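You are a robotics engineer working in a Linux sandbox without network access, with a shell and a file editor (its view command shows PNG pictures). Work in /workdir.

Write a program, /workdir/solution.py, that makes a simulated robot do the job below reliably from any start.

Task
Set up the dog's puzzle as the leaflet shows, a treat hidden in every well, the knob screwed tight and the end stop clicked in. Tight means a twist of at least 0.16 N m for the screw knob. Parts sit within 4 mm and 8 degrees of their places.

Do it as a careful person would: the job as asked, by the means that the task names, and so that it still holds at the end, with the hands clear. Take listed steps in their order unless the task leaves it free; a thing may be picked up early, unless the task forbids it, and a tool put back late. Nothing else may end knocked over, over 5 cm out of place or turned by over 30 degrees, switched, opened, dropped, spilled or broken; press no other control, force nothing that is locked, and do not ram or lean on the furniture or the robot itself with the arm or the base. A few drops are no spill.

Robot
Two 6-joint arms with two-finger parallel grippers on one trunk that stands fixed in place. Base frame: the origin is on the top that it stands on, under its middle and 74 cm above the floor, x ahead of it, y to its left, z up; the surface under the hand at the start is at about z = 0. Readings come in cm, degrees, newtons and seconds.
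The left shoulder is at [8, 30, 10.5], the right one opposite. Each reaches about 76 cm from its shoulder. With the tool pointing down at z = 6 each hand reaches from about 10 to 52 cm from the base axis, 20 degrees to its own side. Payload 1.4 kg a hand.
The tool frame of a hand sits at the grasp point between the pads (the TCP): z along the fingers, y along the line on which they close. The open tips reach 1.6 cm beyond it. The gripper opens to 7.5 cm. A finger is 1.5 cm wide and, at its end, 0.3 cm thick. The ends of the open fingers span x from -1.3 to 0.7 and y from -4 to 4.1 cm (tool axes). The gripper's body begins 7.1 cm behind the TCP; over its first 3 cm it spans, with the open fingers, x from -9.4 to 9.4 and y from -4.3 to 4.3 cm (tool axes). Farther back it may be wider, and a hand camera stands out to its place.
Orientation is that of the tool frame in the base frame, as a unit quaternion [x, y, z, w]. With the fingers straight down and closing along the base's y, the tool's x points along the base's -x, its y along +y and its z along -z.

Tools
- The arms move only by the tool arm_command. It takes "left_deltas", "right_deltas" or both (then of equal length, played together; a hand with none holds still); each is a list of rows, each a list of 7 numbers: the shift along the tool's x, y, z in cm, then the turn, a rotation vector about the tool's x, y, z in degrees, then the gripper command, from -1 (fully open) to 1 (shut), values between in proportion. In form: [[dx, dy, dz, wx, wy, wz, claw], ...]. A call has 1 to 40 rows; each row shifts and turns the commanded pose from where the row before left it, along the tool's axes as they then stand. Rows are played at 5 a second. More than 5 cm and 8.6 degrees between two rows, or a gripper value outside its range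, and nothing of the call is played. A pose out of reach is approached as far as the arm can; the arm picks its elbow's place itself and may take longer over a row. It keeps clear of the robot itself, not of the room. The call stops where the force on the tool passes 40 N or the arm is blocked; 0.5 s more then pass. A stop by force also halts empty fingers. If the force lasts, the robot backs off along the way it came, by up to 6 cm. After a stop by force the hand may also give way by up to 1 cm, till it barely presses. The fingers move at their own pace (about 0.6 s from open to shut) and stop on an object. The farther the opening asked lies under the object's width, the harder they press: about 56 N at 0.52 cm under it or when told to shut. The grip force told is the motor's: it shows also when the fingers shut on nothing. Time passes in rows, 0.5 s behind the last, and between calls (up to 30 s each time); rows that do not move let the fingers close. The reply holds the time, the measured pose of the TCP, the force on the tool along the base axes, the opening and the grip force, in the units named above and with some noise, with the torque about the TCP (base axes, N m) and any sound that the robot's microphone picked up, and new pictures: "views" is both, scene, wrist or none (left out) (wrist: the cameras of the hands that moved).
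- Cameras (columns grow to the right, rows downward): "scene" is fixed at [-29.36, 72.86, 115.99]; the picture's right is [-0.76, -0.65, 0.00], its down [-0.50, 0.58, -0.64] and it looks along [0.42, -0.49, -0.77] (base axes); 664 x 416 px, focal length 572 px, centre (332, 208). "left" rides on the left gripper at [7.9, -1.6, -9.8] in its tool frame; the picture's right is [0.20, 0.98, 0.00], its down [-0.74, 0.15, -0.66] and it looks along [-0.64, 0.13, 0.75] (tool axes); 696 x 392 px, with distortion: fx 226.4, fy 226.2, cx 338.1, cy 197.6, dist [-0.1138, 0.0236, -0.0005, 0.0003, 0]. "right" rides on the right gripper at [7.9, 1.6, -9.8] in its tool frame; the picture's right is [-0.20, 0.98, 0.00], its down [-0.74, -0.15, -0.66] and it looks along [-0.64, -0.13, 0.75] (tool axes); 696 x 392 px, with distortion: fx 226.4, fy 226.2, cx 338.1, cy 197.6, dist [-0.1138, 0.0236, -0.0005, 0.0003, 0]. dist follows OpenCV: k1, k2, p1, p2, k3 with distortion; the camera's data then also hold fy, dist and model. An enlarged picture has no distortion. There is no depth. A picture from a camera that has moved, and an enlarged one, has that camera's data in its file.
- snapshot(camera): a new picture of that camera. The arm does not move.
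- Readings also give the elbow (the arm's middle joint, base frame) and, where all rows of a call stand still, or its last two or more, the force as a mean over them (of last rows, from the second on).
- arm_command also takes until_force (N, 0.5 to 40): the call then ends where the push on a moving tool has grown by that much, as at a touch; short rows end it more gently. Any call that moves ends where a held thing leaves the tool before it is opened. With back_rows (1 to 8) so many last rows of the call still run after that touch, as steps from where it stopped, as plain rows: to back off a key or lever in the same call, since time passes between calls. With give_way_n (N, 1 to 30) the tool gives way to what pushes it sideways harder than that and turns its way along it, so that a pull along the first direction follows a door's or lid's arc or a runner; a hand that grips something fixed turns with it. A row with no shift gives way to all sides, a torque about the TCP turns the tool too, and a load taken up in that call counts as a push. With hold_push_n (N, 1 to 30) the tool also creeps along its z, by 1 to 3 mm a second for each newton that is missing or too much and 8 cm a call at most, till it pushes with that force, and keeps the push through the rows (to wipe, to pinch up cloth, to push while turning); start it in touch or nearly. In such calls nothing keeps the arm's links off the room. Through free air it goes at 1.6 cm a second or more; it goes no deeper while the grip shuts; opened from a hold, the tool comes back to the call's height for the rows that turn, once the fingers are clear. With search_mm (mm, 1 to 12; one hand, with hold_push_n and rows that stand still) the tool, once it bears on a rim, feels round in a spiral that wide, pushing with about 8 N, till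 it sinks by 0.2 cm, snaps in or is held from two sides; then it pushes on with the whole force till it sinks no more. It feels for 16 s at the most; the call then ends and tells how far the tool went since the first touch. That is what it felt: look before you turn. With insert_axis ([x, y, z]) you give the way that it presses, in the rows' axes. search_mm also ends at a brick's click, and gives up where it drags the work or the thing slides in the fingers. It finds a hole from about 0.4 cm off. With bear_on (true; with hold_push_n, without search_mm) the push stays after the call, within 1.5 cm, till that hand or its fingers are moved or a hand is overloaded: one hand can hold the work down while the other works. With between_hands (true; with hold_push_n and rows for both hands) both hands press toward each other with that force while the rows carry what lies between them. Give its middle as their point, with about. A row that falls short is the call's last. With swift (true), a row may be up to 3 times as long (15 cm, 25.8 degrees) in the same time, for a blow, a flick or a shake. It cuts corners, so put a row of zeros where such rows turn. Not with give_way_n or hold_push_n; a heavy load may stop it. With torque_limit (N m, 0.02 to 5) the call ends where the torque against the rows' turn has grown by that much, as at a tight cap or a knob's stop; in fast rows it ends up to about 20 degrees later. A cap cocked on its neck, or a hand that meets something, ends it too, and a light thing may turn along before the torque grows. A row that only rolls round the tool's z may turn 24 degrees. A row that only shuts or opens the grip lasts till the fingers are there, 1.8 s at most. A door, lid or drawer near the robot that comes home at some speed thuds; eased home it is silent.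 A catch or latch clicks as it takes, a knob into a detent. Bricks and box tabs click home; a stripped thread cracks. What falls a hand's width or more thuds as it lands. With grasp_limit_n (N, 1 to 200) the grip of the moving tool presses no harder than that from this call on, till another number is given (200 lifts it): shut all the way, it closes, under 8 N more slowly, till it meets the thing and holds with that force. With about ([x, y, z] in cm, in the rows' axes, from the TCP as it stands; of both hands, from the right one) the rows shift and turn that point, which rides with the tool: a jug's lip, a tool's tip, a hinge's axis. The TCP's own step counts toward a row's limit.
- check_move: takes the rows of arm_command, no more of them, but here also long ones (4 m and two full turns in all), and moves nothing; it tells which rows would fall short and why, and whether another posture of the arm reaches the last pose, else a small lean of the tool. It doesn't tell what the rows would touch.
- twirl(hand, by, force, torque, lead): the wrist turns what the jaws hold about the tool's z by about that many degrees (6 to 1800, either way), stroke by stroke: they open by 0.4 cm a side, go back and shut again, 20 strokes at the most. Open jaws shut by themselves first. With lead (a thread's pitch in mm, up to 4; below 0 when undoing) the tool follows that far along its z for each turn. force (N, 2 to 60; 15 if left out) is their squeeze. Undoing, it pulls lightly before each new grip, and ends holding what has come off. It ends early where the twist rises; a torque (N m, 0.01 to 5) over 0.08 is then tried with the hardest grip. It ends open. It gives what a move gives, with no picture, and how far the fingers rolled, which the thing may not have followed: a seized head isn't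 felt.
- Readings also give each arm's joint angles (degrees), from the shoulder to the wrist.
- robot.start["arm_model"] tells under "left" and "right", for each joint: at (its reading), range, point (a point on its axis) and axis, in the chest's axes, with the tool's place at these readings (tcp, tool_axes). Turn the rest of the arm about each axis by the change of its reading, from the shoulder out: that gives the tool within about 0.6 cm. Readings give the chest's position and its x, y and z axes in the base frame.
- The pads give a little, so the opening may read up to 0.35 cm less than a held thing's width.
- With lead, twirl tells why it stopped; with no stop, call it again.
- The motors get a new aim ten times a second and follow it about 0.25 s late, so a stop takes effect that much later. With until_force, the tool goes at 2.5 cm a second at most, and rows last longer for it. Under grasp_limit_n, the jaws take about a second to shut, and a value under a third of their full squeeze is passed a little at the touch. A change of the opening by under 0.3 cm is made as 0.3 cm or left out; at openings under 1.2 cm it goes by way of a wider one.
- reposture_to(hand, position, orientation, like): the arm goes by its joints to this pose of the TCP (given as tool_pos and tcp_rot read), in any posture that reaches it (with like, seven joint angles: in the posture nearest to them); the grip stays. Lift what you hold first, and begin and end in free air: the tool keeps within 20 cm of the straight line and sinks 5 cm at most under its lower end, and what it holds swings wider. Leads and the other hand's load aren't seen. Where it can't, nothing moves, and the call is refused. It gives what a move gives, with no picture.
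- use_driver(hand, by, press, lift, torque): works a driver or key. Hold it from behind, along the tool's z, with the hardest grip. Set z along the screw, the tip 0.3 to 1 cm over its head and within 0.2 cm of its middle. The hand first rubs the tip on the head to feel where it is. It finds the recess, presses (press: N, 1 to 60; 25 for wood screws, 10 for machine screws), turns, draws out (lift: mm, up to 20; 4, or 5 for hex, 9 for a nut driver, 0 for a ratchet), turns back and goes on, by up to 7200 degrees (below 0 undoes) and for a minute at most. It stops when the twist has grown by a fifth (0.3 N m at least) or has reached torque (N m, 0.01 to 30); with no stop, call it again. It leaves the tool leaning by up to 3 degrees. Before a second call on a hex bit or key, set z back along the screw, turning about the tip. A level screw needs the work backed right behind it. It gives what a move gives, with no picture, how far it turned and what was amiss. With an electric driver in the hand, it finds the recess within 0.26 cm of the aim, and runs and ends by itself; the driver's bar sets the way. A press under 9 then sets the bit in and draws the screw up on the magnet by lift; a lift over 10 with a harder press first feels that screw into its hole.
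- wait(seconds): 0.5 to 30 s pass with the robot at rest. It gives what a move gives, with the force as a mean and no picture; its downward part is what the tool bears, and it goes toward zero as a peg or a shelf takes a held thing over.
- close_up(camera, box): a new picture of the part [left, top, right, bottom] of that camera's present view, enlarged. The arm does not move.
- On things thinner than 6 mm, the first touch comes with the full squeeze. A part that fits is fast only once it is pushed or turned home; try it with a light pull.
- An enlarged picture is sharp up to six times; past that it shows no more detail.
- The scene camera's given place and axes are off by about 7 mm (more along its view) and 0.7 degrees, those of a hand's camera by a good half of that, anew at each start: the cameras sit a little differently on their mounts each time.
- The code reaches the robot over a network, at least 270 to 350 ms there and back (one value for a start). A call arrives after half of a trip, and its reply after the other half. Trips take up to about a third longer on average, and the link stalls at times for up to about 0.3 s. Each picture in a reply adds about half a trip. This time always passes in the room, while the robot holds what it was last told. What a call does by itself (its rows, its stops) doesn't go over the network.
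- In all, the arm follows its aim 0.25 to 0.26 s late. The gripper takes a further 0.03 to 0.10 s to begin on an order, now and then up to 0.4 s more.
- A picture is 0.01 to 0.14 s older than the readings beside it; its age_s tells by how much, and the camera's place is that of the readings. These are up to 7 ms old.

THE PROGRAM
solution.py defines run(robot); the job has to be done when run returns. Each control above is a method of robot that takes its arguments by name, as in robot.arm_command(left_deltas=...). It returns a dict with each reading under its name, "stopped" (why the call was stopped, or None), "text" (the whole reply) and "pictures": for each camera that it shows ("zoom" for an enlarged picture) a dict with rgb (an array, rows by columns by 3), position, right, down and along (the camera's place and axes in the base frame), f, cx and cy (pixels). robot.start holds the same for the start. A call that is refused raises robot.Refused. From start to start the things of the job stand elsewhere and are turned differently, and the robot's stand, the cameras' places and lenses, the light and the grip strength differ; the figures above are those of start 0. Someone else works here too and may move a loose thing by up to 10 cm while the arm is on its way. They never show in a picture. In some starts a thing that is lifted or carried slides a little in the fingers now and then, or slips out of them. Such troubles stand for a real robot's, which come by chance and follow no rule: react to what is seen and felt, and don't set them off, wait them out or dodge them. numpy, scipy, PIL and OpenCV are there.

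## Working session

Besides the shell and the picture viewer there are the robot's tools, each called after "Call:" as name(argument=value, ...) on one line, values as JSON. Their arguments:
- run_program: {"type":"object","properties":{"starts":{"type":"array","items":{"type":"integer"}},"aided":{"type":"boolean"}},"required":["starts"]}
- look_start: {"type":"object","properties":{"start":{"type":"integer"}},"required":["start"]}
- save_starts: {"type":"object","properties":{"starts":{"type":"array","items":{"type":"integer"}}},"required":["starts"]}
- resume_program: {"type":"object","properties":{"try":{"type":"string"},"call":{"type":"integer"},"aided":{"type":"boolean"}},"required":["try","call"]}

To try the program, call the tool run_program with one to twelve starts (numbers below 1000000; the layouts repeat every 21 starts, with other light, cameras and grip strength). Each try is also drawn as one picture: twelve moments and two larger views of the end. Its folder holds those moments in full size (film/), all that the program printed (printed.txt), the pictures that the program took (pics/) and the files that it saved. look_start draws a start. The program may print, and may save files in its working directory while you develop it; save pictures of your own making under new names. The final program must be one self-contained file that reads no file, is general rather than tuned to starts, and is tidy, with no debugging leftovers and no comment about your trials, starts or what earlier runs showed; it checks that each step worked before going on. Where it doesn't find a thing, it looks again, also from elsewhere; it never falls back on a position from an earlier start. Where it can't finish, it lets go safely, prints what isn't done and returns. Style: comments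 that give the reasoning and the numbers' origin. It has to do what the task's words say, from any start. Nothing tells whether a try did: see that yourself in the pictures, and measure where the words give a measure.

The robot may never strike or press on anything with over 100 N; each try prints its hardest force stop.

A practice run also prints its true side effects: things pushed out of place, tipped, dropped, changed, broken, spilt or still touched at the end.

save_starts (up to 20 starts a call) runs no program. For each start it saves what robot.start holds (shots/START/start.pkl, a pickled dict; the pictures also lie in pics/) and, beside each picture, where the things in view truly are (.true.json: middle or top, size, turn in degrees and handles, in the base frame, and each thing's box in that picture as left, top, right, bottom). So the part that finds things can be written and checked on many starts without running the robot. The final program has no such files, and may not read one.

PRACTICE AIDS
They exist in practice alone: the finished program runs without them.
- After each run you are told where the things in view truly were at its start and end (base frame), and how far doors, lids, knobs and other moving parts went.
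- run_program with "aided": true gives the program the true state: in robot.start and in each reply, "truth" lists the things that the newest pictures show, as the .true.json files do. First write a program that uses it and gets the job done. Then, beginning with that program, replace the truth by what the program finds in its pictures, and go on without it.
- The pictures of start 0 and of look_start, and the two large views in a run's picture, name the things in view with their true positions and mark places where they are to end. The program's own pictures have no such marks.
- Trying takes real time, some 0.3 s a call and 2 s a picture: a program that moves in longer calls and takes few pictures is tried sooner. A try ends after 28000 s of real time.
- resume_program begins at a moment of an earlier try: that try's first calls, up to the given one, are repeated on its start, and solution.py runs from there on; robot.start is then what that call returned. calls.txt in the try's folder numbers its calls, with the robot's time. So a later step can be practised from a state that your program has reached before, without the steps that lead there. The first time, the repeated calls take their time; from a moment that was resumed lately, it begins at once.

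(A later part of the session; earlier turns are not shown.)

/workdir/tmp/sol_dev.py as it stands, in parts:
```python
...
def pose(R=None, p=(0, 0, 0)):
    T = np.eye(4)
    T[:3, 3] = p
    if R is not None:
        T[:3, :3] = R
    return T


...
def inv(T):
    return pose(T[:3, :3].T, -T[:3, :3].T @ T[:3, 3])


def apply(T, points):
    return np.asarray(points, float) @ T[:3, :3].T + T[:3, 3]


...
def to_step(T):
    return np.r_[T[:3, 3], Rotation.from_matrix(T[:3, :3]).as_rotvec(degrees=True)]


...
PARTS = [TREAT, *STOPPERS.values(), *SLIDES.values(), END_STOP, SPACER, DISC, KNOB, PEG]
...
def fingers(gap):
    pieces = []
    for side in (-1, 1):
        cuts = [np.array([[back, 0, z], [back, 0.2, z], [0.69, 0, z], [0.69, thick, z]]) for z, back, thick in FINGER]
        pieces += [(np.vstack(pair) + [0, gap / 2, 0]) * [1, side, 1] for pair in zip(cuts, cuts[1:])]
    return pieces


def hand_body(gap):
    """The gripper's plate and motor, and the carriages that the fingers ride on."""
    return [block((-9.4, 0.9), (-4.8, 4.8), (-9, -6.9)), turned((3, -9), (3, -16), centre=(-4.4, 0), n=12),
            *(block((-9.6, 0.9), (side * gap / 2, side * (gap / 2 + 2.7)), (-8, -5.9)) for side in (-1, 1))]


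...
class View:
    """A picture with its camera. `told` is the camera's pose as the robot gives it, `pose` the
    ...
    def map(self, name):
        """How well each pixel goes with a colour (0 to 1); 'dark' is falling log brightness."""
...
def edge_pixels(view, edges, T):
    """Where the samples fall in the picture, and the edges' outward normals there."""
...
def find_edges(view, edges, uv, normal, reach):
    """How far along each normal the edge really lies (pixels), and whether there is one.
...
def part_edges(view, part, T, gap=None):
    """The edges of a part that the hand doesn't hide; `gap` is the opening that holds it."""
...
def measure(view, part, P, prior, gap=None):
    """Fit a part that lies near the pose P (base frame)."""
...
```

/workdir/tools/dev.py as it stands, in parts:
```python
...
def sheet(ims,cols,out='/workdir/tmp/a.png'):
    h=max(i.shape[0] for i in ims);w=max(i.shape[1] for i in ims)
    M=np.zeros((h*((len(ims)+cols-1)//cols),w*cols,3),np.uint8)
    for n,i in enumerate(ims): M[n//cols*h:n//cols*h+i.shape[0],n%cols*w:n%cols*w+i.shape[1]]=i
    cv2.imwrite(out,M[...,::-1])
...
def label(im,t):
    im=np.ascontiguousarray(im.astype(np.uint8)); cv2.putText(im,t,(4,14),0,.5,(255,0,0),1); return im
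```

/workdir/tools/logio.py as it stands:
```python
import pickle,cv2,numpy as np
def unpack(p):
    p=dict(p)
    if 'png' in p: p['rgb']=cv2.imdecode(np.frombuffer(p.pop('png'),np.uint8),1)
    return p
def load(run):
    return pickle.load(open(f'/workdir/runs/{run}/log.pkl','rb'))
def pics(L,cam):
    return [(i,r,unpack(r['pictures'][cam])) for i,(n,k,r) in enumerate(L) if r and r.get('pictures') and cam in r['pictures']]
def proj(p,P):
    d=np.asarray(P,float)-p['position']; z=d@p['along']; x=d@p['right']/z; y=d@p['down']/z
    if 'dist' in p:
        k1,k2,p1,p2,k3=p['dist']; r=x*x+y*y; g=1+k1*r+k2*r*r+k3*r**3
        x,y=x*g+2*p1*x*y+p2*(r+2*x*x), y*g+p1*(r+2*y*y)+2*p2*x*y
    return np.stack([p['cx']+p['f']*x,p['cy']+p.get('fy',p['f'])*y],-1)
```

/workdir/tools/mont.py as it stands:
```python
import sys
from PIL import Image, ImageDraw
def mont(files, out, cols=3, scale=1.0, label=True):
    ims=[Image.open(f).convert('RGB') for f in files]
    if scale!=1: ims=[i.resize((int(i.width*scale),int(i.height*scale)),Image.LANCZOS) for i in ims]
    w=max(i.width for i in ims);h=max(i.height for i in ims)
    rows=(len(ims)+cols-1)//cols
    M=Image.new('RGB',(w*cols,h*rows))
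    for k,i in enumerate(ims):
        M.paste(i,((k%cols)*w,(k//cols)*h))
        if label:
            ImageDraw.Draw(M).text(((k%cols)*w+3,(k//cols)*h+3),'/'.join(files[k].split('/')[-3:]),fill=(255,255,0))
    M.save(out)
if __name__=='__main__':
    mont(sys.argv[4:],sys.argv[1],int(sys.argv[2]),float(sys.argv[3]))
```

```bash
cd /workdir; sed -n '/map #/,$p' runs/010_start0/dbg.txt | cut -c1-200 | sed 's/  */ /g' | head -150
```

```text
[38 154] map #1
[38 154] GOAL treat in well 1
[38 154] plan treat [ 29. -26.5 0.4] right cost 2.7 lean 22 None
[40 161] update 63/81 surprise 3.2 [ 0.03 0.1 0.02 0.04 -0.03 0.09]
[41 161] measure #2 treat 75/113 step [ 0. -0.09 0.05 0.06 0.02 3. ] z 0.45 vs truth (array([-0.73, -0.03, 0.02]), 0.0, 0)
[41 161] blend [-0.03 0.01 0.01 0. 0. 0. ] surprise 0.1
[41 161] plan treat [ 29.1 -26.4 0.4] right cost 2.5 lean 22 None
[42 164] align [-0.01 0.08 -0.16]
[44 168] grip (0, 5) gap 1.84 force 7.6
[47 177] update 186/186 surprise 3.0 [ 0.06 0. -0.01 -0.1 0.03 -0.05]
[48 177] update 106/121 surprise 1.9 [-0. -0.01 -0.01 -0.01 0.07 -0.06]
[48 177] measure #3 treat 48/54 step [-0.08 0.01 0.06 0.01 -2.81 0.09] z 5.26 vs truth (array([-0.97, 0.1 , 0.03]), 0.1, 0)
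[48 177] blend [-0.07 0.01 0.07 0.01 -0.48 0.08] surprise 7.0
[49 180] align [-0.03 0.02 -0.01]
[50 181] sink to 2.70 left -0.01 off [0.05 0.01] F [ 3. 6. -0.] gap 1.84
[51 183] sink to 1.70 left 0.11 off [ 0.04 -0.01] F [4. 5. 1.] gap 1.84
[51 183] release at [-9.79 4.77 1.81] [4. 5. 1.]
[52 184] grip (2.34,) gap 2.34 force 0.0
[54 186] see_board None
[54 186] measure #4 treat 40/114 step [ 0. 0.1 -0.05 0.23 0.29 1.23] z 1.20 vs truth (array([-0.94, -0.05, -0.03]), 0.3, 0)
[54 186] GOAL treat in well 4
[54 186] plan treat [ 32.5 -37.4 0.4] right cost 0.7 lean 0 None
[56 192] see_board None
[57 192] measure #5 treat 90/127 step [-0.02 0.02 -0.17 0.15 0.01 0.13] z 0.23 vs truth (array([-0.42, -0.23, -0.19]), 0.1, 0)
[57 192] blend [ 0.07 -0.01 -0.03 0. -0. 0. ] surprise 0.9
[57 192] plan treat [ 32.3 -37.3 0.4] right cost 0.6 lean 0 None
[58 196] align [ 0.02 -0.01 -0.08]
[60 200] grip (0, 5) gap 1.85 force 6.6
[63 208] update 257/271 surprise 0.5 [-0.01 0.02 -0. -0.05 -0. -0.04]
[64 208] update 74/81 surprise 2.8 [-0. 0. 0.02 0.03 0.03 0.05]
[64 208] measure #6 treat 59/68 step [ 0.08 0. 0.07 0.15 -5.43 0.22] z 5.68 vs truth (array([-0.85, -0.05, -0.05]), 0.1, 0)
[64 208] blend [ 0.01 0.01 0. 0.02 -0.77 0.3 ] surprise 16.9
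[64 208] blend [ 0.07 0.01 0.07 0.03 -5.26 0.22] surprise 0.7
[68 214] align [ 0.01 0.16 -0.07]
[69 216] sink to 2.70 left 0.07 off [0.07 0.09] F [-1. 0. 2.] gap 1.85
[70 218] sink to 1.70 left 0.02 off [0.08 0.11] F [-1. -1. 2.] gap 1.85
[70 218] release at [ 3.84 -4.6 1.72] [-1. -1. 2.]
[71 219] grip (2.35,) gap 2.36 force 0.1
[73 221] see_board None
[73 221] measure #7 treat 57/126 step [-0.1 0.14 0.13 0.43 2.77 -0.2 ] z 1.38 vs truth (array([-0.86, -0.15, 0.15]), 0.9, 0)
[73 221] GOAL treat in well 6
[73 221] plan treat [ 27. -36.1 0.4] right cost 1.4 lean 0 None
[75 227] see_board None
[76 227] measure #8 treat 81/124 step [-0.01 -0.01 -0.1 0.1 0.02 3.37] z 0.30 vs truth (array([-0.51, -0.23, -0.13]), 0.4, 0)
[76 227] blend [ 0.04 -0.01 -0.02 0. -0. 0. ] surprise 0.4
[76 227] plan treat [ 27. -36.1 0.4] right cost 1.0 lean 0 None
[78 232] align [-0.07 0.04 -0.13]
[80 236] grip (0, 5) gap 1.85 force 6.5
[83 244] update 243/255 surprise 12.5 [ 0.1 0.09 -0. 0.01 0.01 -0.14]
[84 244] update 88/88 surprise 13.2 [-0. 0.03 0.03 -0.01 0.05 -0.21]
[84 244] measure #9 treat 64/74 step [-0.26 0.03 -0.23 -0.27 1.42 0.12] z 5.94 vs truth (array([-0.86, 0.29, -0.38]), 0.5, 1)
[84 244] blend [-0.12 0.01 -0.02 -0.01 0.26 0.13] surprise 5.4
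[88 251] align [0.02 0.03 0.01]
[89 252] sink to 2.70 left -0.08 off [-0.03 -0.01] F [2. 4. 0.] gap 1.85
[90 254] sink to 1.70 left 0.10 off [-0.03 0.05] F [ 1. -0. 2.] gap 1.85
[90 254] release at [2.95 5.16 1.8 ] [ 1. -0. 2.]
[91 256] grip (2.35,) gap 2.36 force 0.1
[93 257] see_board None
[93 257] measure #10 treat 77/126 step [ 0.02 0.02 -0.19 0.05 0.35 -0.27] z 1.06 vs truth (array([-0.98, 0.03, -0.16]), -0.2, 0)
[93 257] GOAL red stopper
[93 257] plan red stopper [ 3.5 -10.5 0. ] left cost 1.2 lean 0 None
[97 277] update 171/218 surprise 1.4 [ 0.04 0.02 -0.05 -0.09 -0.14 0.01]
[97 277] SETBACK it isn't where it was
[97 277] GOAL blue slide
[97 277] plan blue slide [53.3 31.1 0. ] left cost 1.9 lean 12 None
[99 286] see_board None
[100 286] measure #11 blue slide 92/94 step [ 0.04 -0.01 0.02 -0.05 0.57 -3.27] z 0.02 vs truth (array([-1.04, 0.22, 0.02]), 0.7, 0)
[100 286] measure #12 blue slide 74/96 step [-0.24 -0.32 -1.16 -0.03 0.01 -3.21] z -1.16 vs truth (array([-0.78, 0.47, -1.16]), -89.2, 0)
[100 286] blend [ 0.01 -0. 0. -0. 0. 0.01] surprise 0.3
[100 286] plan blue slide [53.2 31. 0. ] left cost 1.8 lean 12 None
[102 290] align [ 0.12 0.01 -0.1 ]
[104 295] grip (0, 18) gap 1.69 force 15.3
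[107 303] update 127/138 surprise 4.4 [ 0.08 -0.01 0. -0.06 -0.02 0.03]
[108 303] see_board None
[108 303] measure #13 blue slide 55/80 step [ 0.21 -0.19 -0.25 0.25 -0.77 0.07] z 5.27 vs truth (array([-0.92, -0.22, -0.23]), 1.1, 0)
[108 303] blend [ 0.06 -0.1 -0.05 -0.14 -0.1 0.05] surprise 6.6
[112 310] align [ 0.07 0.02 -0.12]
[113 311] sink to 3.60 left 0.41 off [0. 0.02] F [ 4. -7. 4.] gap 1.69
[114 330] SAID {'the left tool went since the first touch': [0.0, -0.03, -0.22]} 
[114 330] press (6,) {'search_mm': 4} foot [15.76 -4.69 2.74] [-1. 1. 8.]
[115 331] sink to 3.20 left -0.37 off [ 0.17 -0.01] F [-3. 8. 7.] gap 1.69
[116 336] release at [12.02 -4.12 2.98] [ -1. -15. 5.]
[117 338] SAID {'stopped': 'stopped in row 1 (left hand): the force on the tool passed its limit at 40 N (the readings are from after the stop); the commanded pose is now the measured one', 'stops
[117 338] grip (2.7800000000000002,) gap 2.77 force 0.2
[118 340] SAID {'stops so far': '1, the hardest at 40 N'} 
[119 340] update 91/126 surprise 31.6 [-1.6 0.39 0.04 -0.09 -0.04 0.13]
[119 340] measure #14 blue slide 0/21 step [-0. -0. -0. -0. 0. 0.] z 3.30 vs truth (array([-1.03, 11.72, -0. ]), 1.2, 0)
[119 340] GOAL orange slide
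[119 340] plan orange slide [45.5 46.4 0. ] left cost 1.1 lean 12 None
[120 349] SAID {'stops so far': '1, the hardest at 40 N'} 
[121 349] see_board None
[122 349] measure #15 orange slide 64/85 step [ 0.55 0.36 -0.62 0.01 -0.02 -1.89] z -0.62 vs truth (array([-0.62, 0.48, -0.62]), 0.1, 0)
[122 349] measure #16 orange slide 51/88 step [-0.27 -0.11 -0.02 -0.03 -0.01 -1.92] z -0.02 vs truth (array([-1.06, -0.15, -0.02]), -89.9, 0)
[122 349] blend [-0.26 -0.24 -0.15 -0. -0. -0.04] surprise 14.7
[122 349] plan orange slide [45.7 46.5 -0.2] left cost 0.7 lean 12 None
[123 354] SAID {'stops so far': '1, the hardest at 40 N'} 
[124 354] see_board None
[125 354] measure #17 orange slide 63/92 step [ 0.56 0.07 -0.94 0.01 0.05 0.17] z -1.10 vs truth (array([-0.42, 0.4 , -1.1 ]), 0.2, 0)
[125 354] measure #18 orange slide 64/92 step [ 0.33 -0.48 -1.24 0.01 0.04 0.14] z -1.39 vs truth (array([-0.49, 0.66, -1.39]), -89.8, 0)
[125 354] blend [-0.41 0.62 -0.32 -0. 0. -0.22] surprise 69.7
[125 354] plan orange slide [45.6 46.5 -0.3] left cost 1.7 lean 12 None
[126 360] SAID {'stops so far': '1, the hardest at 40 N'} 
[127 360] see_board None
[128 360] measure #19 orange slide 44/96 step [ 1.61 -0.66 -1.69 0.05 0.41 0.19] z -2.02 vs truth (array([-0.41, 1.98, -2.02]), -89.8, 0)
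[128 360] measure #20 orange slide 41/95 step [-0.15 -0.83 -0.72 0.25 -0.07 0.24] z -1.04 vs truth (array([-0.94, 1.21, -1.04]), 0.2, 0)
[128 360] SETBACK it isn't where it was
[128 360] GOAL end stop
[128 360] plan end stop [10.2 11.6 0. ] right cost 1.3 lean 12 None
[129 366] SAID {'stops so far': '1, the hardest at 40 N'} 
[130 374] SAID {'stops so far': '1, the hardest at 40 N'} 
[131 374] update 180/180 surprise 2.7 [-0.14 0. 0.01 0.04 0.01 0.05]
[132 374] measure #21 end stop 72/117 step [ 0.04 0.11 -0.02 0.08 -0.04 0. ] z -0.02 vs truth None
[132 374] blend [-0. -0.01 -0. 0. -0. -0. ] surprise 0.0
[132 374] plan end stop [10.3 11.8 -0. ] right cost 0.8 lean 12 None
[133 378] SAID {'stops so far': '1, the hardest at 40 N'} 
[134 379] SAID {'stops so far': '1, the hardest at 40 N'} 
[134 379] align [-0.08 0.03 0.07]
[135 381] SAID {'stops so far': '1, the hardest at 40 N'} 
[136 383] SAID {'stops so far': '1, the hardest at 40 N'} 
[136 383] grip (0, 25) gap 1.69 force 20.8
[137 385] SAID {'stops so far': '1, the hardest at 40 N'} 
[138 390] SAID {'stops so far': '1, the hardest at 40 N'} 
[139 390] update 199/221 surprise 2.3 [-0.04 -0.02 -0.04 -0.05 -0.03 0.14]
[140 390] update 113/128 surprise 1.1 [-0.01 0.02 0.01 -0.05 0.02 -0.03]
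[140 390] measure #22 end stop 78/94 step [-0.02 -0.1 -0.01 -1.99 0.35 -0.05] z 5.41 vs truth None
[140 390] blend [-0.01 -0.07 -0.03 -0.36 0.04 0. ] surprise 3.1
[141 392] SAID {'stops so far': '1, the hardest at 40 N'} 
[142 394] SAID {'stops so far': '1, the hardest at 40 N'} 
[143 395] SAID {'stops so far': '1, the hardest at 40 N'} 
[144 396] SAID {'stops so far': '1, the hardest at 40 N'} 
[144 396] align [0.08 0.26 0.89]
[145 398] SAID {'stops so far': '1, the hardest at 40 N'} 
[145 398] sink to 2.70 left 1.55 off [0.22 0.46] F [-6. -2. 34.] gap 1.69
[146 416] SAID {'the right tool went since the first touch': [-0.11, 0.1, -0.45], 'stops so far': '1, the hardest at 40 N'} 
[146 416] press (6,) {'search_mm': 4} foot [13.85 -4.53 4.35] [-1. 0. 10.]
[146 416] SETBACK it won't go in
[147 417] SAID {'stops so far': '1, the hardest at 40 N'} 
[147 417] grip (3.19,) gap 3.19 force 0.0
[148 419] SAID {'stops so far': '1, the hardest at 40 N'} 
[148 419] GOAL spacer ring
[148 419] plan spacer ring [ 37.2 -19.7 2. ] right cost 4.1 lean 22 None
[149 424] SAID {'stops so far': '1, the hardest at 40 N'} 
[150 424] update 146/164 surprise 5.5 [ 0.04 0.03 -0.1 -0.06 -0.09 0.01]
[150 424] SETBACK it isn't where it was
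[150 424] GOAL disc
[150 424] plan disc [21.7 35. -0. ] left cost 3.9 lean 0 None
[151 432] SAID {'stops so far': '1, the hardest at 40 N'} 
[152 436] SAID {'stops so far': '1, the hardest at 40 N'} 
[153 436] see_board None
[154 436] measure #23 disc 179/180 step [ 0.07 -0.06 0.01 0.04 -0.02 -0.94] z 0.01 vs truth (array([-1.22, -0.1 , 0.01]), 0.1, 0)
```

```bash
cd /workdir && sed -n '/GOAL disc/,$p' runs/010_start0/dbg.txt | grep -v "SAID {'stops so far': '1, the hardest at 40 N'} *$" | cut -c1-260 | sed 's/  */ /g' | tail -n +4; python3 tools/mont.py tmp/a.png 4 0.7 runs/010_start0/dbg/0{02,03,04,06,07,11,13,15,21,22,23,24}.jpg
```

```text
[154 436] measure #23 disc 179/180 step [ 0.07 -0.06 0.01 0.04 -0.02 -0.94] z 0.01 vs truth (array([-1.22, -0.1 , 0.01]), 0.1, 0)
[154 436] blend [ 0. -0. 0. 0. -0. -0.] surprise 0.0
[154 436] plan disc [21.7 34.8 0. ] left cost 3.8 lean 0 None
[155 439] align [ 0.11 -0.04 0.04]
[157 442] grip (0, 35) gap 2.95 force 30.7
[160 453] update 175/206 surprise 13.9 [-0.04 0.21 0.08 0.14 -0.05 0.13]
[161 453] update 187/194 surprise 3.1 [ 0. -0.01 0.04 0.02 0. -0.01]
[161 453] measure #24 disc 148/159 step [-0.01 -0.04 0.07 -0.24 0.04 0. ] z 9.06 vs truth (array([-0.95, -0.09, -0.04]), 0.3, 1)
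[161 453] blend [ 0.01 -0.05 0.03 -0.09 0. -0.01] surprise 0.9
[163 456] align [ 0.02 -0.04 0.05]
[164 458] sink to 7.30 left -0.06 off [-0.03 -0.01] F [-0. -1. 0.] gap 2.95
[167 462] align [ 0.02 -0.02 -0. ]
[168 464] sink to 6.02 left -0.06 off [-0.01 -0.01] F [1. 1. 0.] gap 2.95
[169 466] sink to 3.70 left -0.01 off [ 0.01 -0.01] F [ 0. -0. 0.] gap 2.95
[169 466] release at [-9.78 -0.01 3.69] [ 0. -0. 0.]
[170 468] grip (3.95,) gap 3.94 force 0.0
[172 469] update 143/143 surprise 7.9 [-0.03 0.07 0.04 0.01 0.02 0.15]
[172 469] measure #25 disc 159/176 step [-0.02 0.03 -0.55 0.13 -0.02 0.35] z 3.25 vs truth (array([-0.97, -0.08, -0.05]), 0.6, 0)
[172 469] GOAL screw knob
[172 469] plan screw knob [ 43. -12.9 0. ] right cost 7.3 lean 0 [11.5 0. ]
[176 489] see_board None
[177 489] measure #26 screw knob 114/133 step [-0.02 -0.03 -0.06 -0.01 0.02 3.58] z -0.06 vs truth None
[177 489] blend [ 0. 0.02 -0.01 -0. 0. 0. ] surprise 0.1
[177 489] plan screw knob [ 43. -12.7 -0. ] right cost 6.7 lean 0 [11.5 0. ]
[179 496] see_board None
[180 496] measure #27 screw knob 115/133 step [-0.01 0.06 -0.05 -0.07 0.02 0.14] z -0.07 vs truth None
[180 496] blend [-0.02 0.02 -0.01 -0. 0. 0. ] surprise 0.2
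[180 496] plan screw knob [ 42.9 -12.7 -0. ] right cost 4.9 lean 12 [11.5 5. ]
[182 501] align [-0.09 0.03 -0.21]
[184 506] grip (0, 20) gap 3.13 force 16.5
[187 517] sink to -0.10 left 0.05 off [-0.04 0.05] F [ 1. -2. 3.] gap 3.13
[187 517] release at [ -0.31 -17.14 -0.05] [ 1. -2. 3.]
[188 518] grip (4.13,) gap 4.12 force 0.0
[189 520] plan screw knob [11.5 5.1 -0. ] left cost 1.4 lean 0 None
[192 538] see_board None
[193 538] measure #28 screw knob 114/133 step [-0.14 -0.04 0.01 0.11 0.02 0.43] z -0.04 vs truth None
[193 538] blend [ 0.02 0. -0.01 -0. -0. 0. ] surprise 0.1
[193 538] plan screw knob [11.6 5. -0. ] left cost 0.9 lean 0 None
[195 542] align [ 0.04 0.09 -0.08]
[197 547] grip (0, 20) gap 3.13 force 16.5
[200 552] update 219/280 surprise 0.8 [ 0. -0.04 0.01 -0.02 -0. 0.07]
[201 552] see_board None
[201 552] measure #29 screw knob 69/76 step [-0. 0.02 -0.09 0.05 -0.12 -0.47] z 9.22 vs truth None
[201 552] blend [ 0.02 0.02 -0.04 0.01 -0.02 -0.38] surprise 0.9
[204 557] align [ 0. -0.03 0.07]
[205 559] sink to 7.50 left 0.00 off [-0.06 0.01] F [1. 0. 2.] gap 3.13
[206 620] SAID {'stops so far': '1, the hardest at 40 N', 'fingers rolled': 123.0, 'strokes': 5} 
[207 682] SAID {'stops so far': '1, the hardest at 40 N', 'fingers rolled': 3.0, 'strokes': 3} 
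[208 749] SAID {'stops so far': '1, the hardest at 40 N', 'fingers rolled': 3.0, 'strokes': 3} 
[208 749] release at [-9.6 -0.68 5.11] [ 0. -0. 1.]
[209 750] grip (8.49,) gap 7.49 force 0.1
[211 752] see_board None
[211 752] measure #30 screw knob 119/133 step [ 0.01 0. 0.69 -0.58 -0.03 -5.33] z 7.31 vs truth None
[211 752] GOAL locking peg
[211 752] plan locking peg [41.1 24.4 0. ] left cost 0.7 lean 0 None
[213 761] see_board None
[214 761] measure #31 locking peg 196/206 step [ 0.01 -0.01 -0.04 0.1 -0.33 -0. ] z -0.04 vs truth None
[214 761] blend [-0.01 -0.01 -0.01 0. -0. -0.05] surprise 0.1
[214 761] plan locking peg [41.1 24.4 -0. ] left cost 0.2 lean 0 None
[215 764] align [ 0.07 -0.06 -0.04]
[217 769] grip (0, 18) gap 1.69 force 14.7
[220 774] update 218/277 surprise 0.7 [ 0.01 -0. 0.03 -0.03 0.01 0.08]
[221 774] see_board None
[221 774] measure #32 locking peg 116/116 step [ 0.06 0.03 -0.08 0.94 -1.56 0.03] z 6.22 vs truth None
[221 774] blend [ 0.03 0.01 -0.02 0.14 -0.32 0. ] surprise 2.8
[222 776] align [0.01 0.02 0.22]
[223 778] sink to 4.20 left 0.24 off [0.11 0.04] F [0. 1. 2.] gap 1.69
[226 782] align [0.04 0. 0.45]
[227 784] sink to 2.70 left 1.10 off [-0.26 0.2 ] F [ 2. -2. 14.] gap 1.71
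[228 801] SAID {'the left tool went since the first touch': [0.02, 0.08, -0.07], 'stops so far': '1, the hardest at 40 N'} 
[228 801] press (6,) {'search_mm': 4} foot [-5.46 2.51 3.74] [-2. 1. 9.]
[228 801] SETBACK it won't go in
[229 803] grip (3.21,) gap 3.2 force 0.1
[231 811] END cpu 39
```

View /workdir/tmp/a.png

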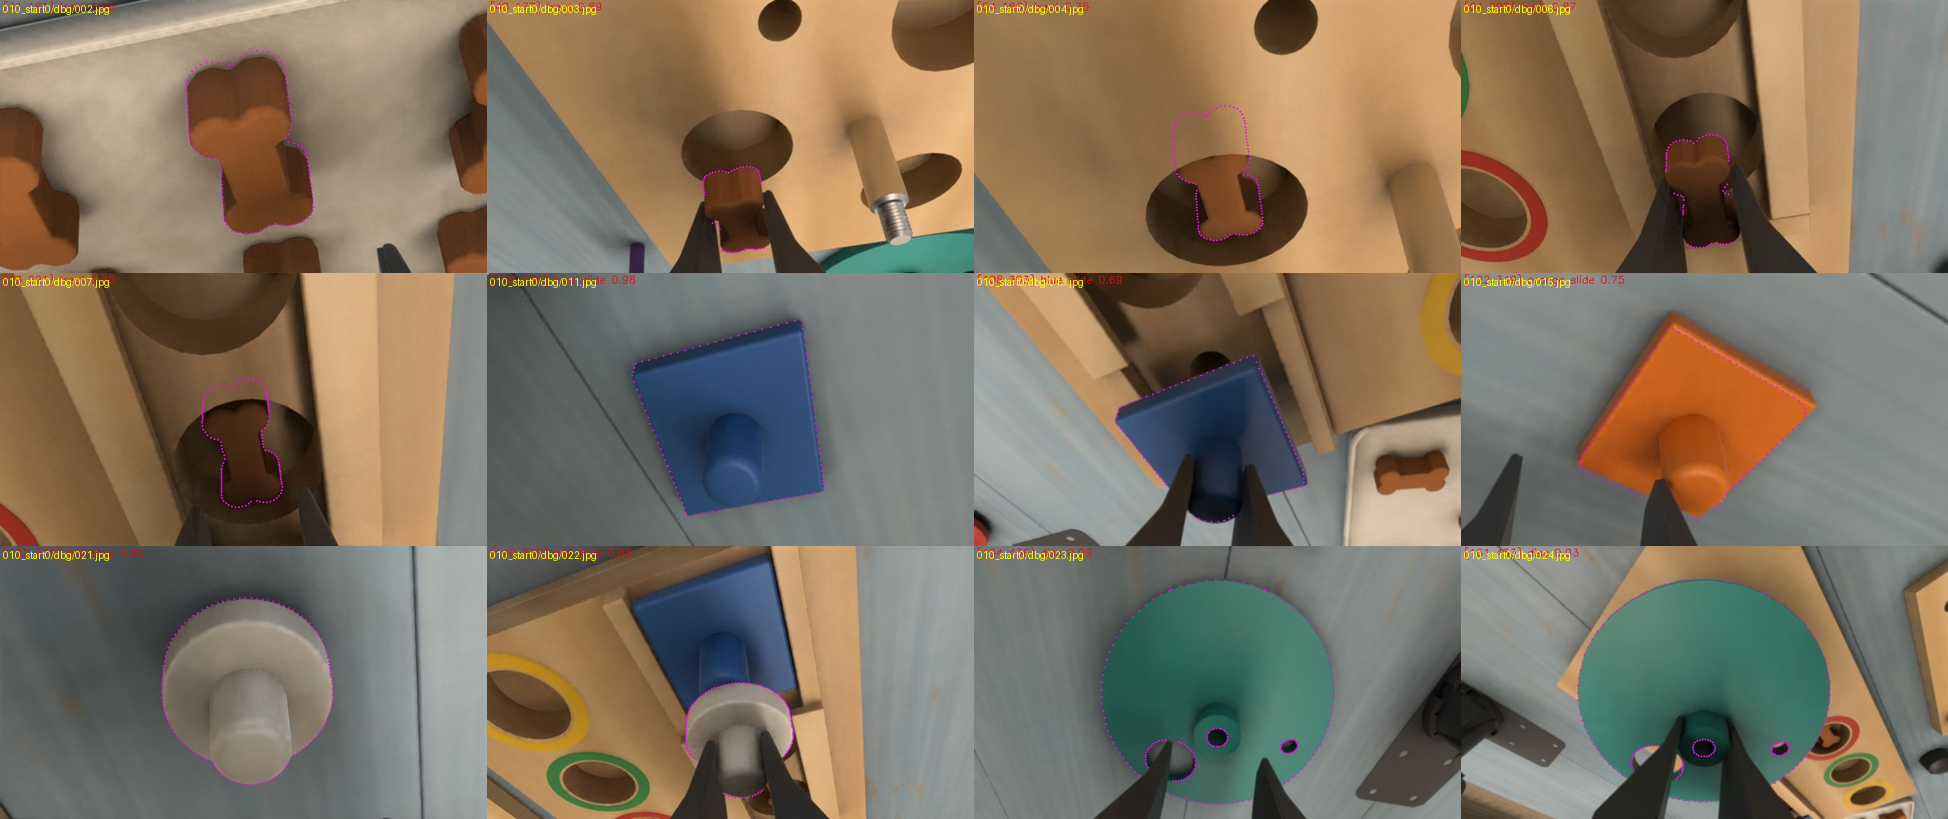

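```bash
cd /workdir && python3 - <<'E'
import sys; sys.path.insert(0,'tools')
from dev import *
L=[x for x in load('010_start0') if x[0]!='note']
for i in (114,116,117,206,207):
    n,k,r=L[i]; print(i,n,{a:b for a,b in k.items() if 'deltas' not in a}); print('   ',' | '.join(l for l in r['text'].split('\n') if not l.startswith(('right','chest','left_joint','left_elbow')))[:900]); print([k for k in r if not k.startswith(('left','right','chest'))])
E
```

```text
114 arm_command {'hold_push_n': 6, 'insert_axis': [0.20990076401461347, 0.004430778733129923, 0.9777126558789652], 'search_mm': 4}
    time: 330.0 | left_tool_pos: [24.29, -13.65, 7.1] | left_tcp_rot: [0.89, 0.43, -0.113, 0.1] | left_contact_force: [-2.9, 4.9, 7.4] | left_mean force: [-1.03, 1.07, 8.38] | left_torque: [0.13, 0.24, -0.02] | left_finger_gap: 1.69 | left_grasp_force: 15.9 | left joints allow a turn about the tool's z of: [50.0, -180.0] | the left tool went since the first touch: [0.0, -0.03, -0.22]
['stopped', 'text', 'time', 'the left tool went since the first touch', 'truth', 'pictures']
116 arm_command {}
    time: 336.5 | left_tool_pos: [24.89, -9.15, 7.35] | left_tcp_rot: [0.891, 0.385, -0.142, 0.194] | left_contact_force: [-0.8, -14.9, 5.0] | left_torque: [0.25, 0.35, 0.02] | left_finger_gap: 1.78 | left_grasp_force: 20.0 | left joints allow a turn about the tool's z of: [50.0, -190.0]
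['stopped', 'text', 'time', 'truth', 'pictures']
117 arm_command {}
    time: 337.8 | left_tool_pos: [25.12, -8.72, 7.2] | left_tcp_rot: [0.892, 0.388, -0.135, 0.19] | left_contact_force: [-0.4, 1.9, 0.4] | left_mean force: [-0.2, -11.7, 6.79] | left_torque: [-0.09, 0.0, -0.06] | left_finger_gap: 2.77 | left_grasp_force: 0.2 | left joints allow a turn about the tool's z of: [50.0, -190.0] | stops so far: 1, the hardest at 40 N | stopped in row 1 (left hand): the force on the tool passed its limit at 40 N (the readings are from after the stop); the commanded pose is now the measured one
['stopped', 'text', 'time', 'stops so far', 'stopped in row 1 (left hand)', 'truth', 'pictures']
206 twirl {'hand': 'left', 'by': 1500, 'force': 20, 'torque': 0.25, 'lead': 1.25}
    time: 619.9 | left_tool_pos: [28.99, 13.47, 8.22] | left_tcp_rot: [0.987, 0.157, 0.02, 0.012] | left_contact_force: [0.7, -0.3, 1.8] | left_mean force: [0.56, 0.17, 1.49] | left_torque: [0.08, 0.07, 0.02] | left_finger_gap: 7.51 | left_grasp_force: 0.0 | stops so far: 1, the hardest at 40 N | fingers rolled: 123.0 | strokes: 5
['stopped', 'text', 'time', 'stops so far', 'fingers rolled', 'strokes', 'truth', 'pictures']
207 twirl {'hand': 'left', 'by': 1500, 'force': 20, 'torque': 0.25, 'lead': 1.25}
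    time: 682.5 | left_tool_pos: [28.49, 13.21, 8.06] | left_tcp_rot: [0.989, 0.143, 0.02, -0.002] | left_contact_force: [-0.4, 0.8, 1.3] | left_mean force: [-0.14, -0.02, 0.67] | left_torque: [0.06, 0.06, 0.05] | left_finger_gap: 7.49 | left_grasp_force: 0.0 | stops so far: 1, the hardest at 40 N | fingers rolled: 3.0 | strokes: 3
['stopped', 'text', 'time', 'stops so far', 'fingers rolled', 'strokes', 'truth', 'pictures']
```

```bash
cd /workdir && python3 tools/mont.py tmp/a.png 3 0.9 runs/010_start0/dbg/0{13,14,25,29,30,32}.jpg; ls runs/010_start0/film; grep -n twirl runs/010_start0/calls.txt; cat runs/010_start0/printed.txt
```

```text
00_0s.png
01_25s.png
02_50s.png
03_99s.png
04_137s.png
05_177s.png
06_219s.png
07_276s.png
08_349s.png
09_466s.png
10_620s.png
11_811s.png
206:206 619.9 s twirl
207:207 682.5 s twirl
208:208 749.0 s twirl
```

View /workdir/tmp/a.png

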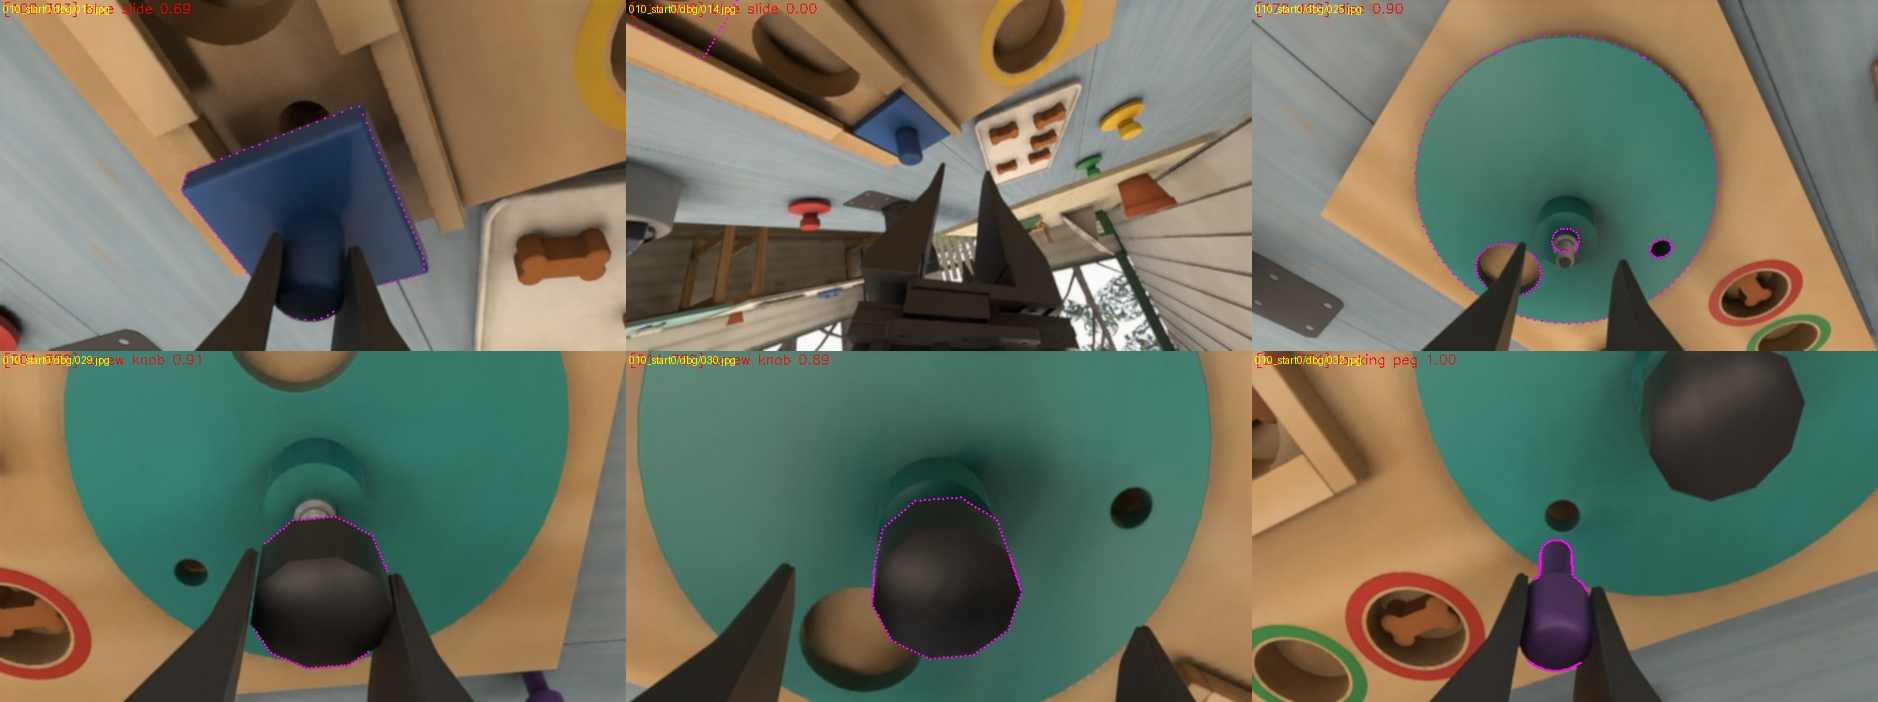

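View /workdir/runs/010_start0/film.png

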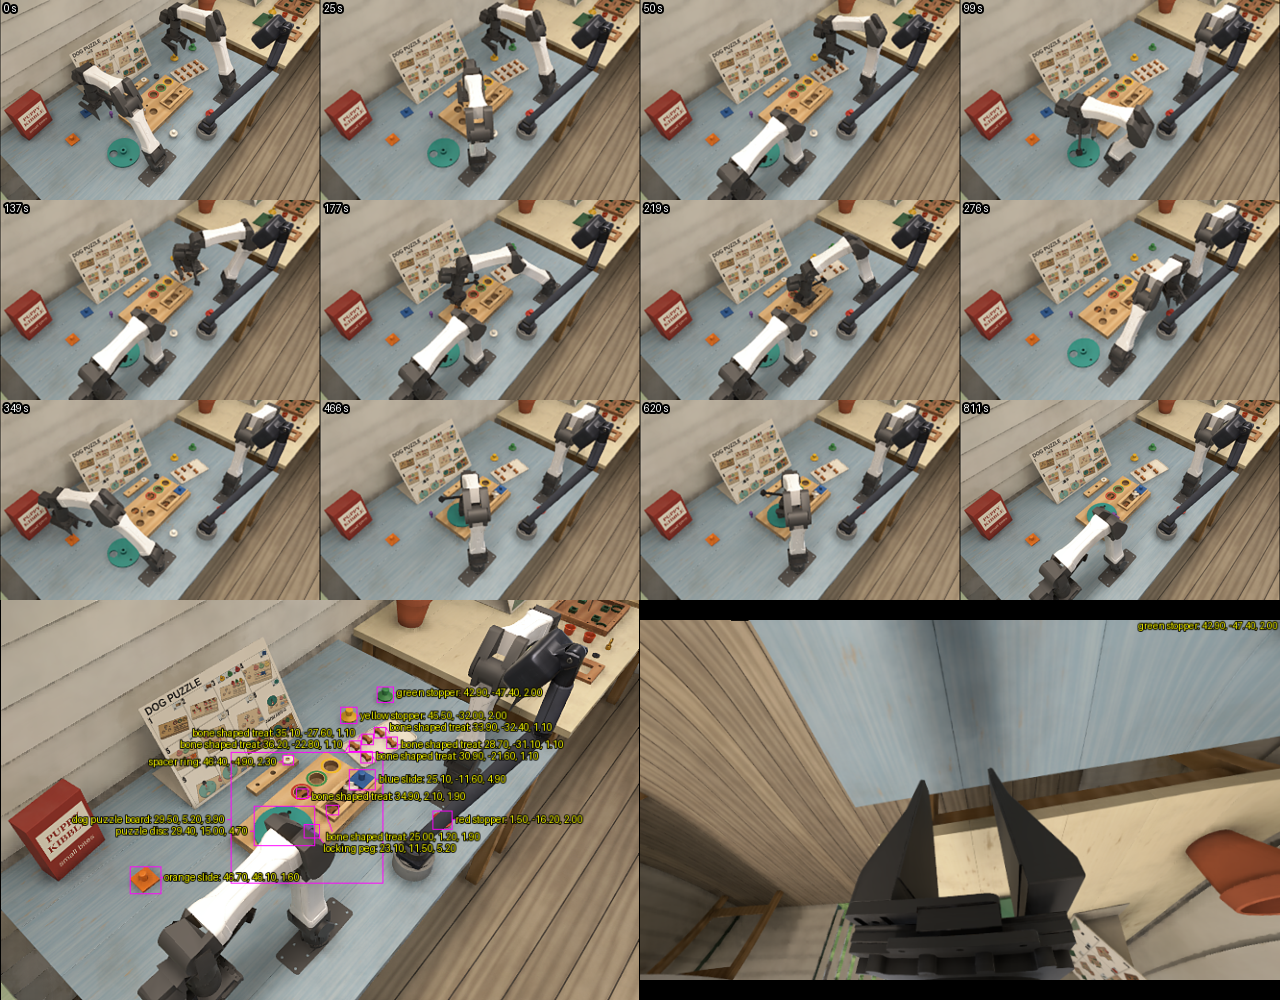

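```bash
cd /workdir && cat >> tools/replay.py <<'E'
def measures(run):
    """(number, part, view, note) for each traced measure()"""
    L=load(run); out=[]; pic=None; n=1
    for name,k,r in L:
        if r and r.get('pictures'): pic=list(r['pictures'].values())[-1]; truth=r.get('truth')
        if name=='note' and k['tag']=='measure':
            v=View(unpack(pic),k['white']); v.pose=k['pose']; v.mount=k['mount']; v.gap=k['vgap']
            v.blocked=[apply(inv(v.mount),p) for p in fingers(v.gap)+hand_body(v.gap)]
            n+=1; out.append((k.get('n',n),PARTS[k['part']],v,dict(k,truth=truth)))
    return out
def overlay(v,part,T,gap,k=2,pad=25,reach=5):
    e=part_edges(v,part,T,gap); uv,nrm=edge_pixels(v,e,T); off,good=find_edges(v,e,uv,nrm,reach)
    im=cv2.resize(np.clip(v.rgb*1.15,0,255).astype(np.uint8),None,fx=k,fy=k,interpolation=cv2.INTER_CUBIC)
    for u,n_,o,g in zip(uv,nrm,off,good):
        a=((u+.5)*k).astype(int); b=((u+n_*o*1+.5)*k).astype(int)
        cv2.circle(im,tuple(map(int,a)),1,(255,0,255) if g else (255,0,0),-1)
        if g: cv2.circle(im,tuple(map(int,b)),1,(0,255,0),-1)
    lo=np.clip(uv.min(0)-pad,0,v.size).astype(int)*k; hi=np.clip(uv.max(0)+pad,0,v.size).astype(int)*k
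    return im[lo[1]:hi[1],lo[0]:hi[0]]
E
cat > tmp/t4.py <<'E'
import sys,time; sys.path[:0]=['/workdir/tools','/workdir/tmp']
from replay import *
ims=[]; want=list(map(int,sys.argv[2:]))
for n,part,v,k in measures(sys.argv[1]):
    if n in want:
        f=measure(v,part,k['P'],k['prior'],k['gap']); print(n,part.name,f.count,f.expected,to_step(inv(k['P'])@v.pose@f.T))
        ims.append(label(overlay(v,part,f.T,k['gap']),str(n)))
sheet(ims,3)
E
python3 tmp/t4.py 010_start0 11 13 15 3 9 22
```

```text
3 treat 48 54 [-0.082  0.006  0.058  0.005 -2.805  0.091]
9 treat 64 74 [-0.261  0.033 -0.226 -0.272  1.417  0.12 ]
11 blue slide 92 94 [ 0.038 -0.008  0.017 -0.047  0.571 -3.268]
13 blue slide 55 80 [ 0.21  -0.192 -0.25   0.252 -0.773  0.068]
15 orange slide 64 85 [ 0.554  0.359 -0.617  0.007 -0.015 -1.893]
22 end stop 78 94 [-0.017 -0.104 -0.012 -1.99   0.352 -0.052]
```

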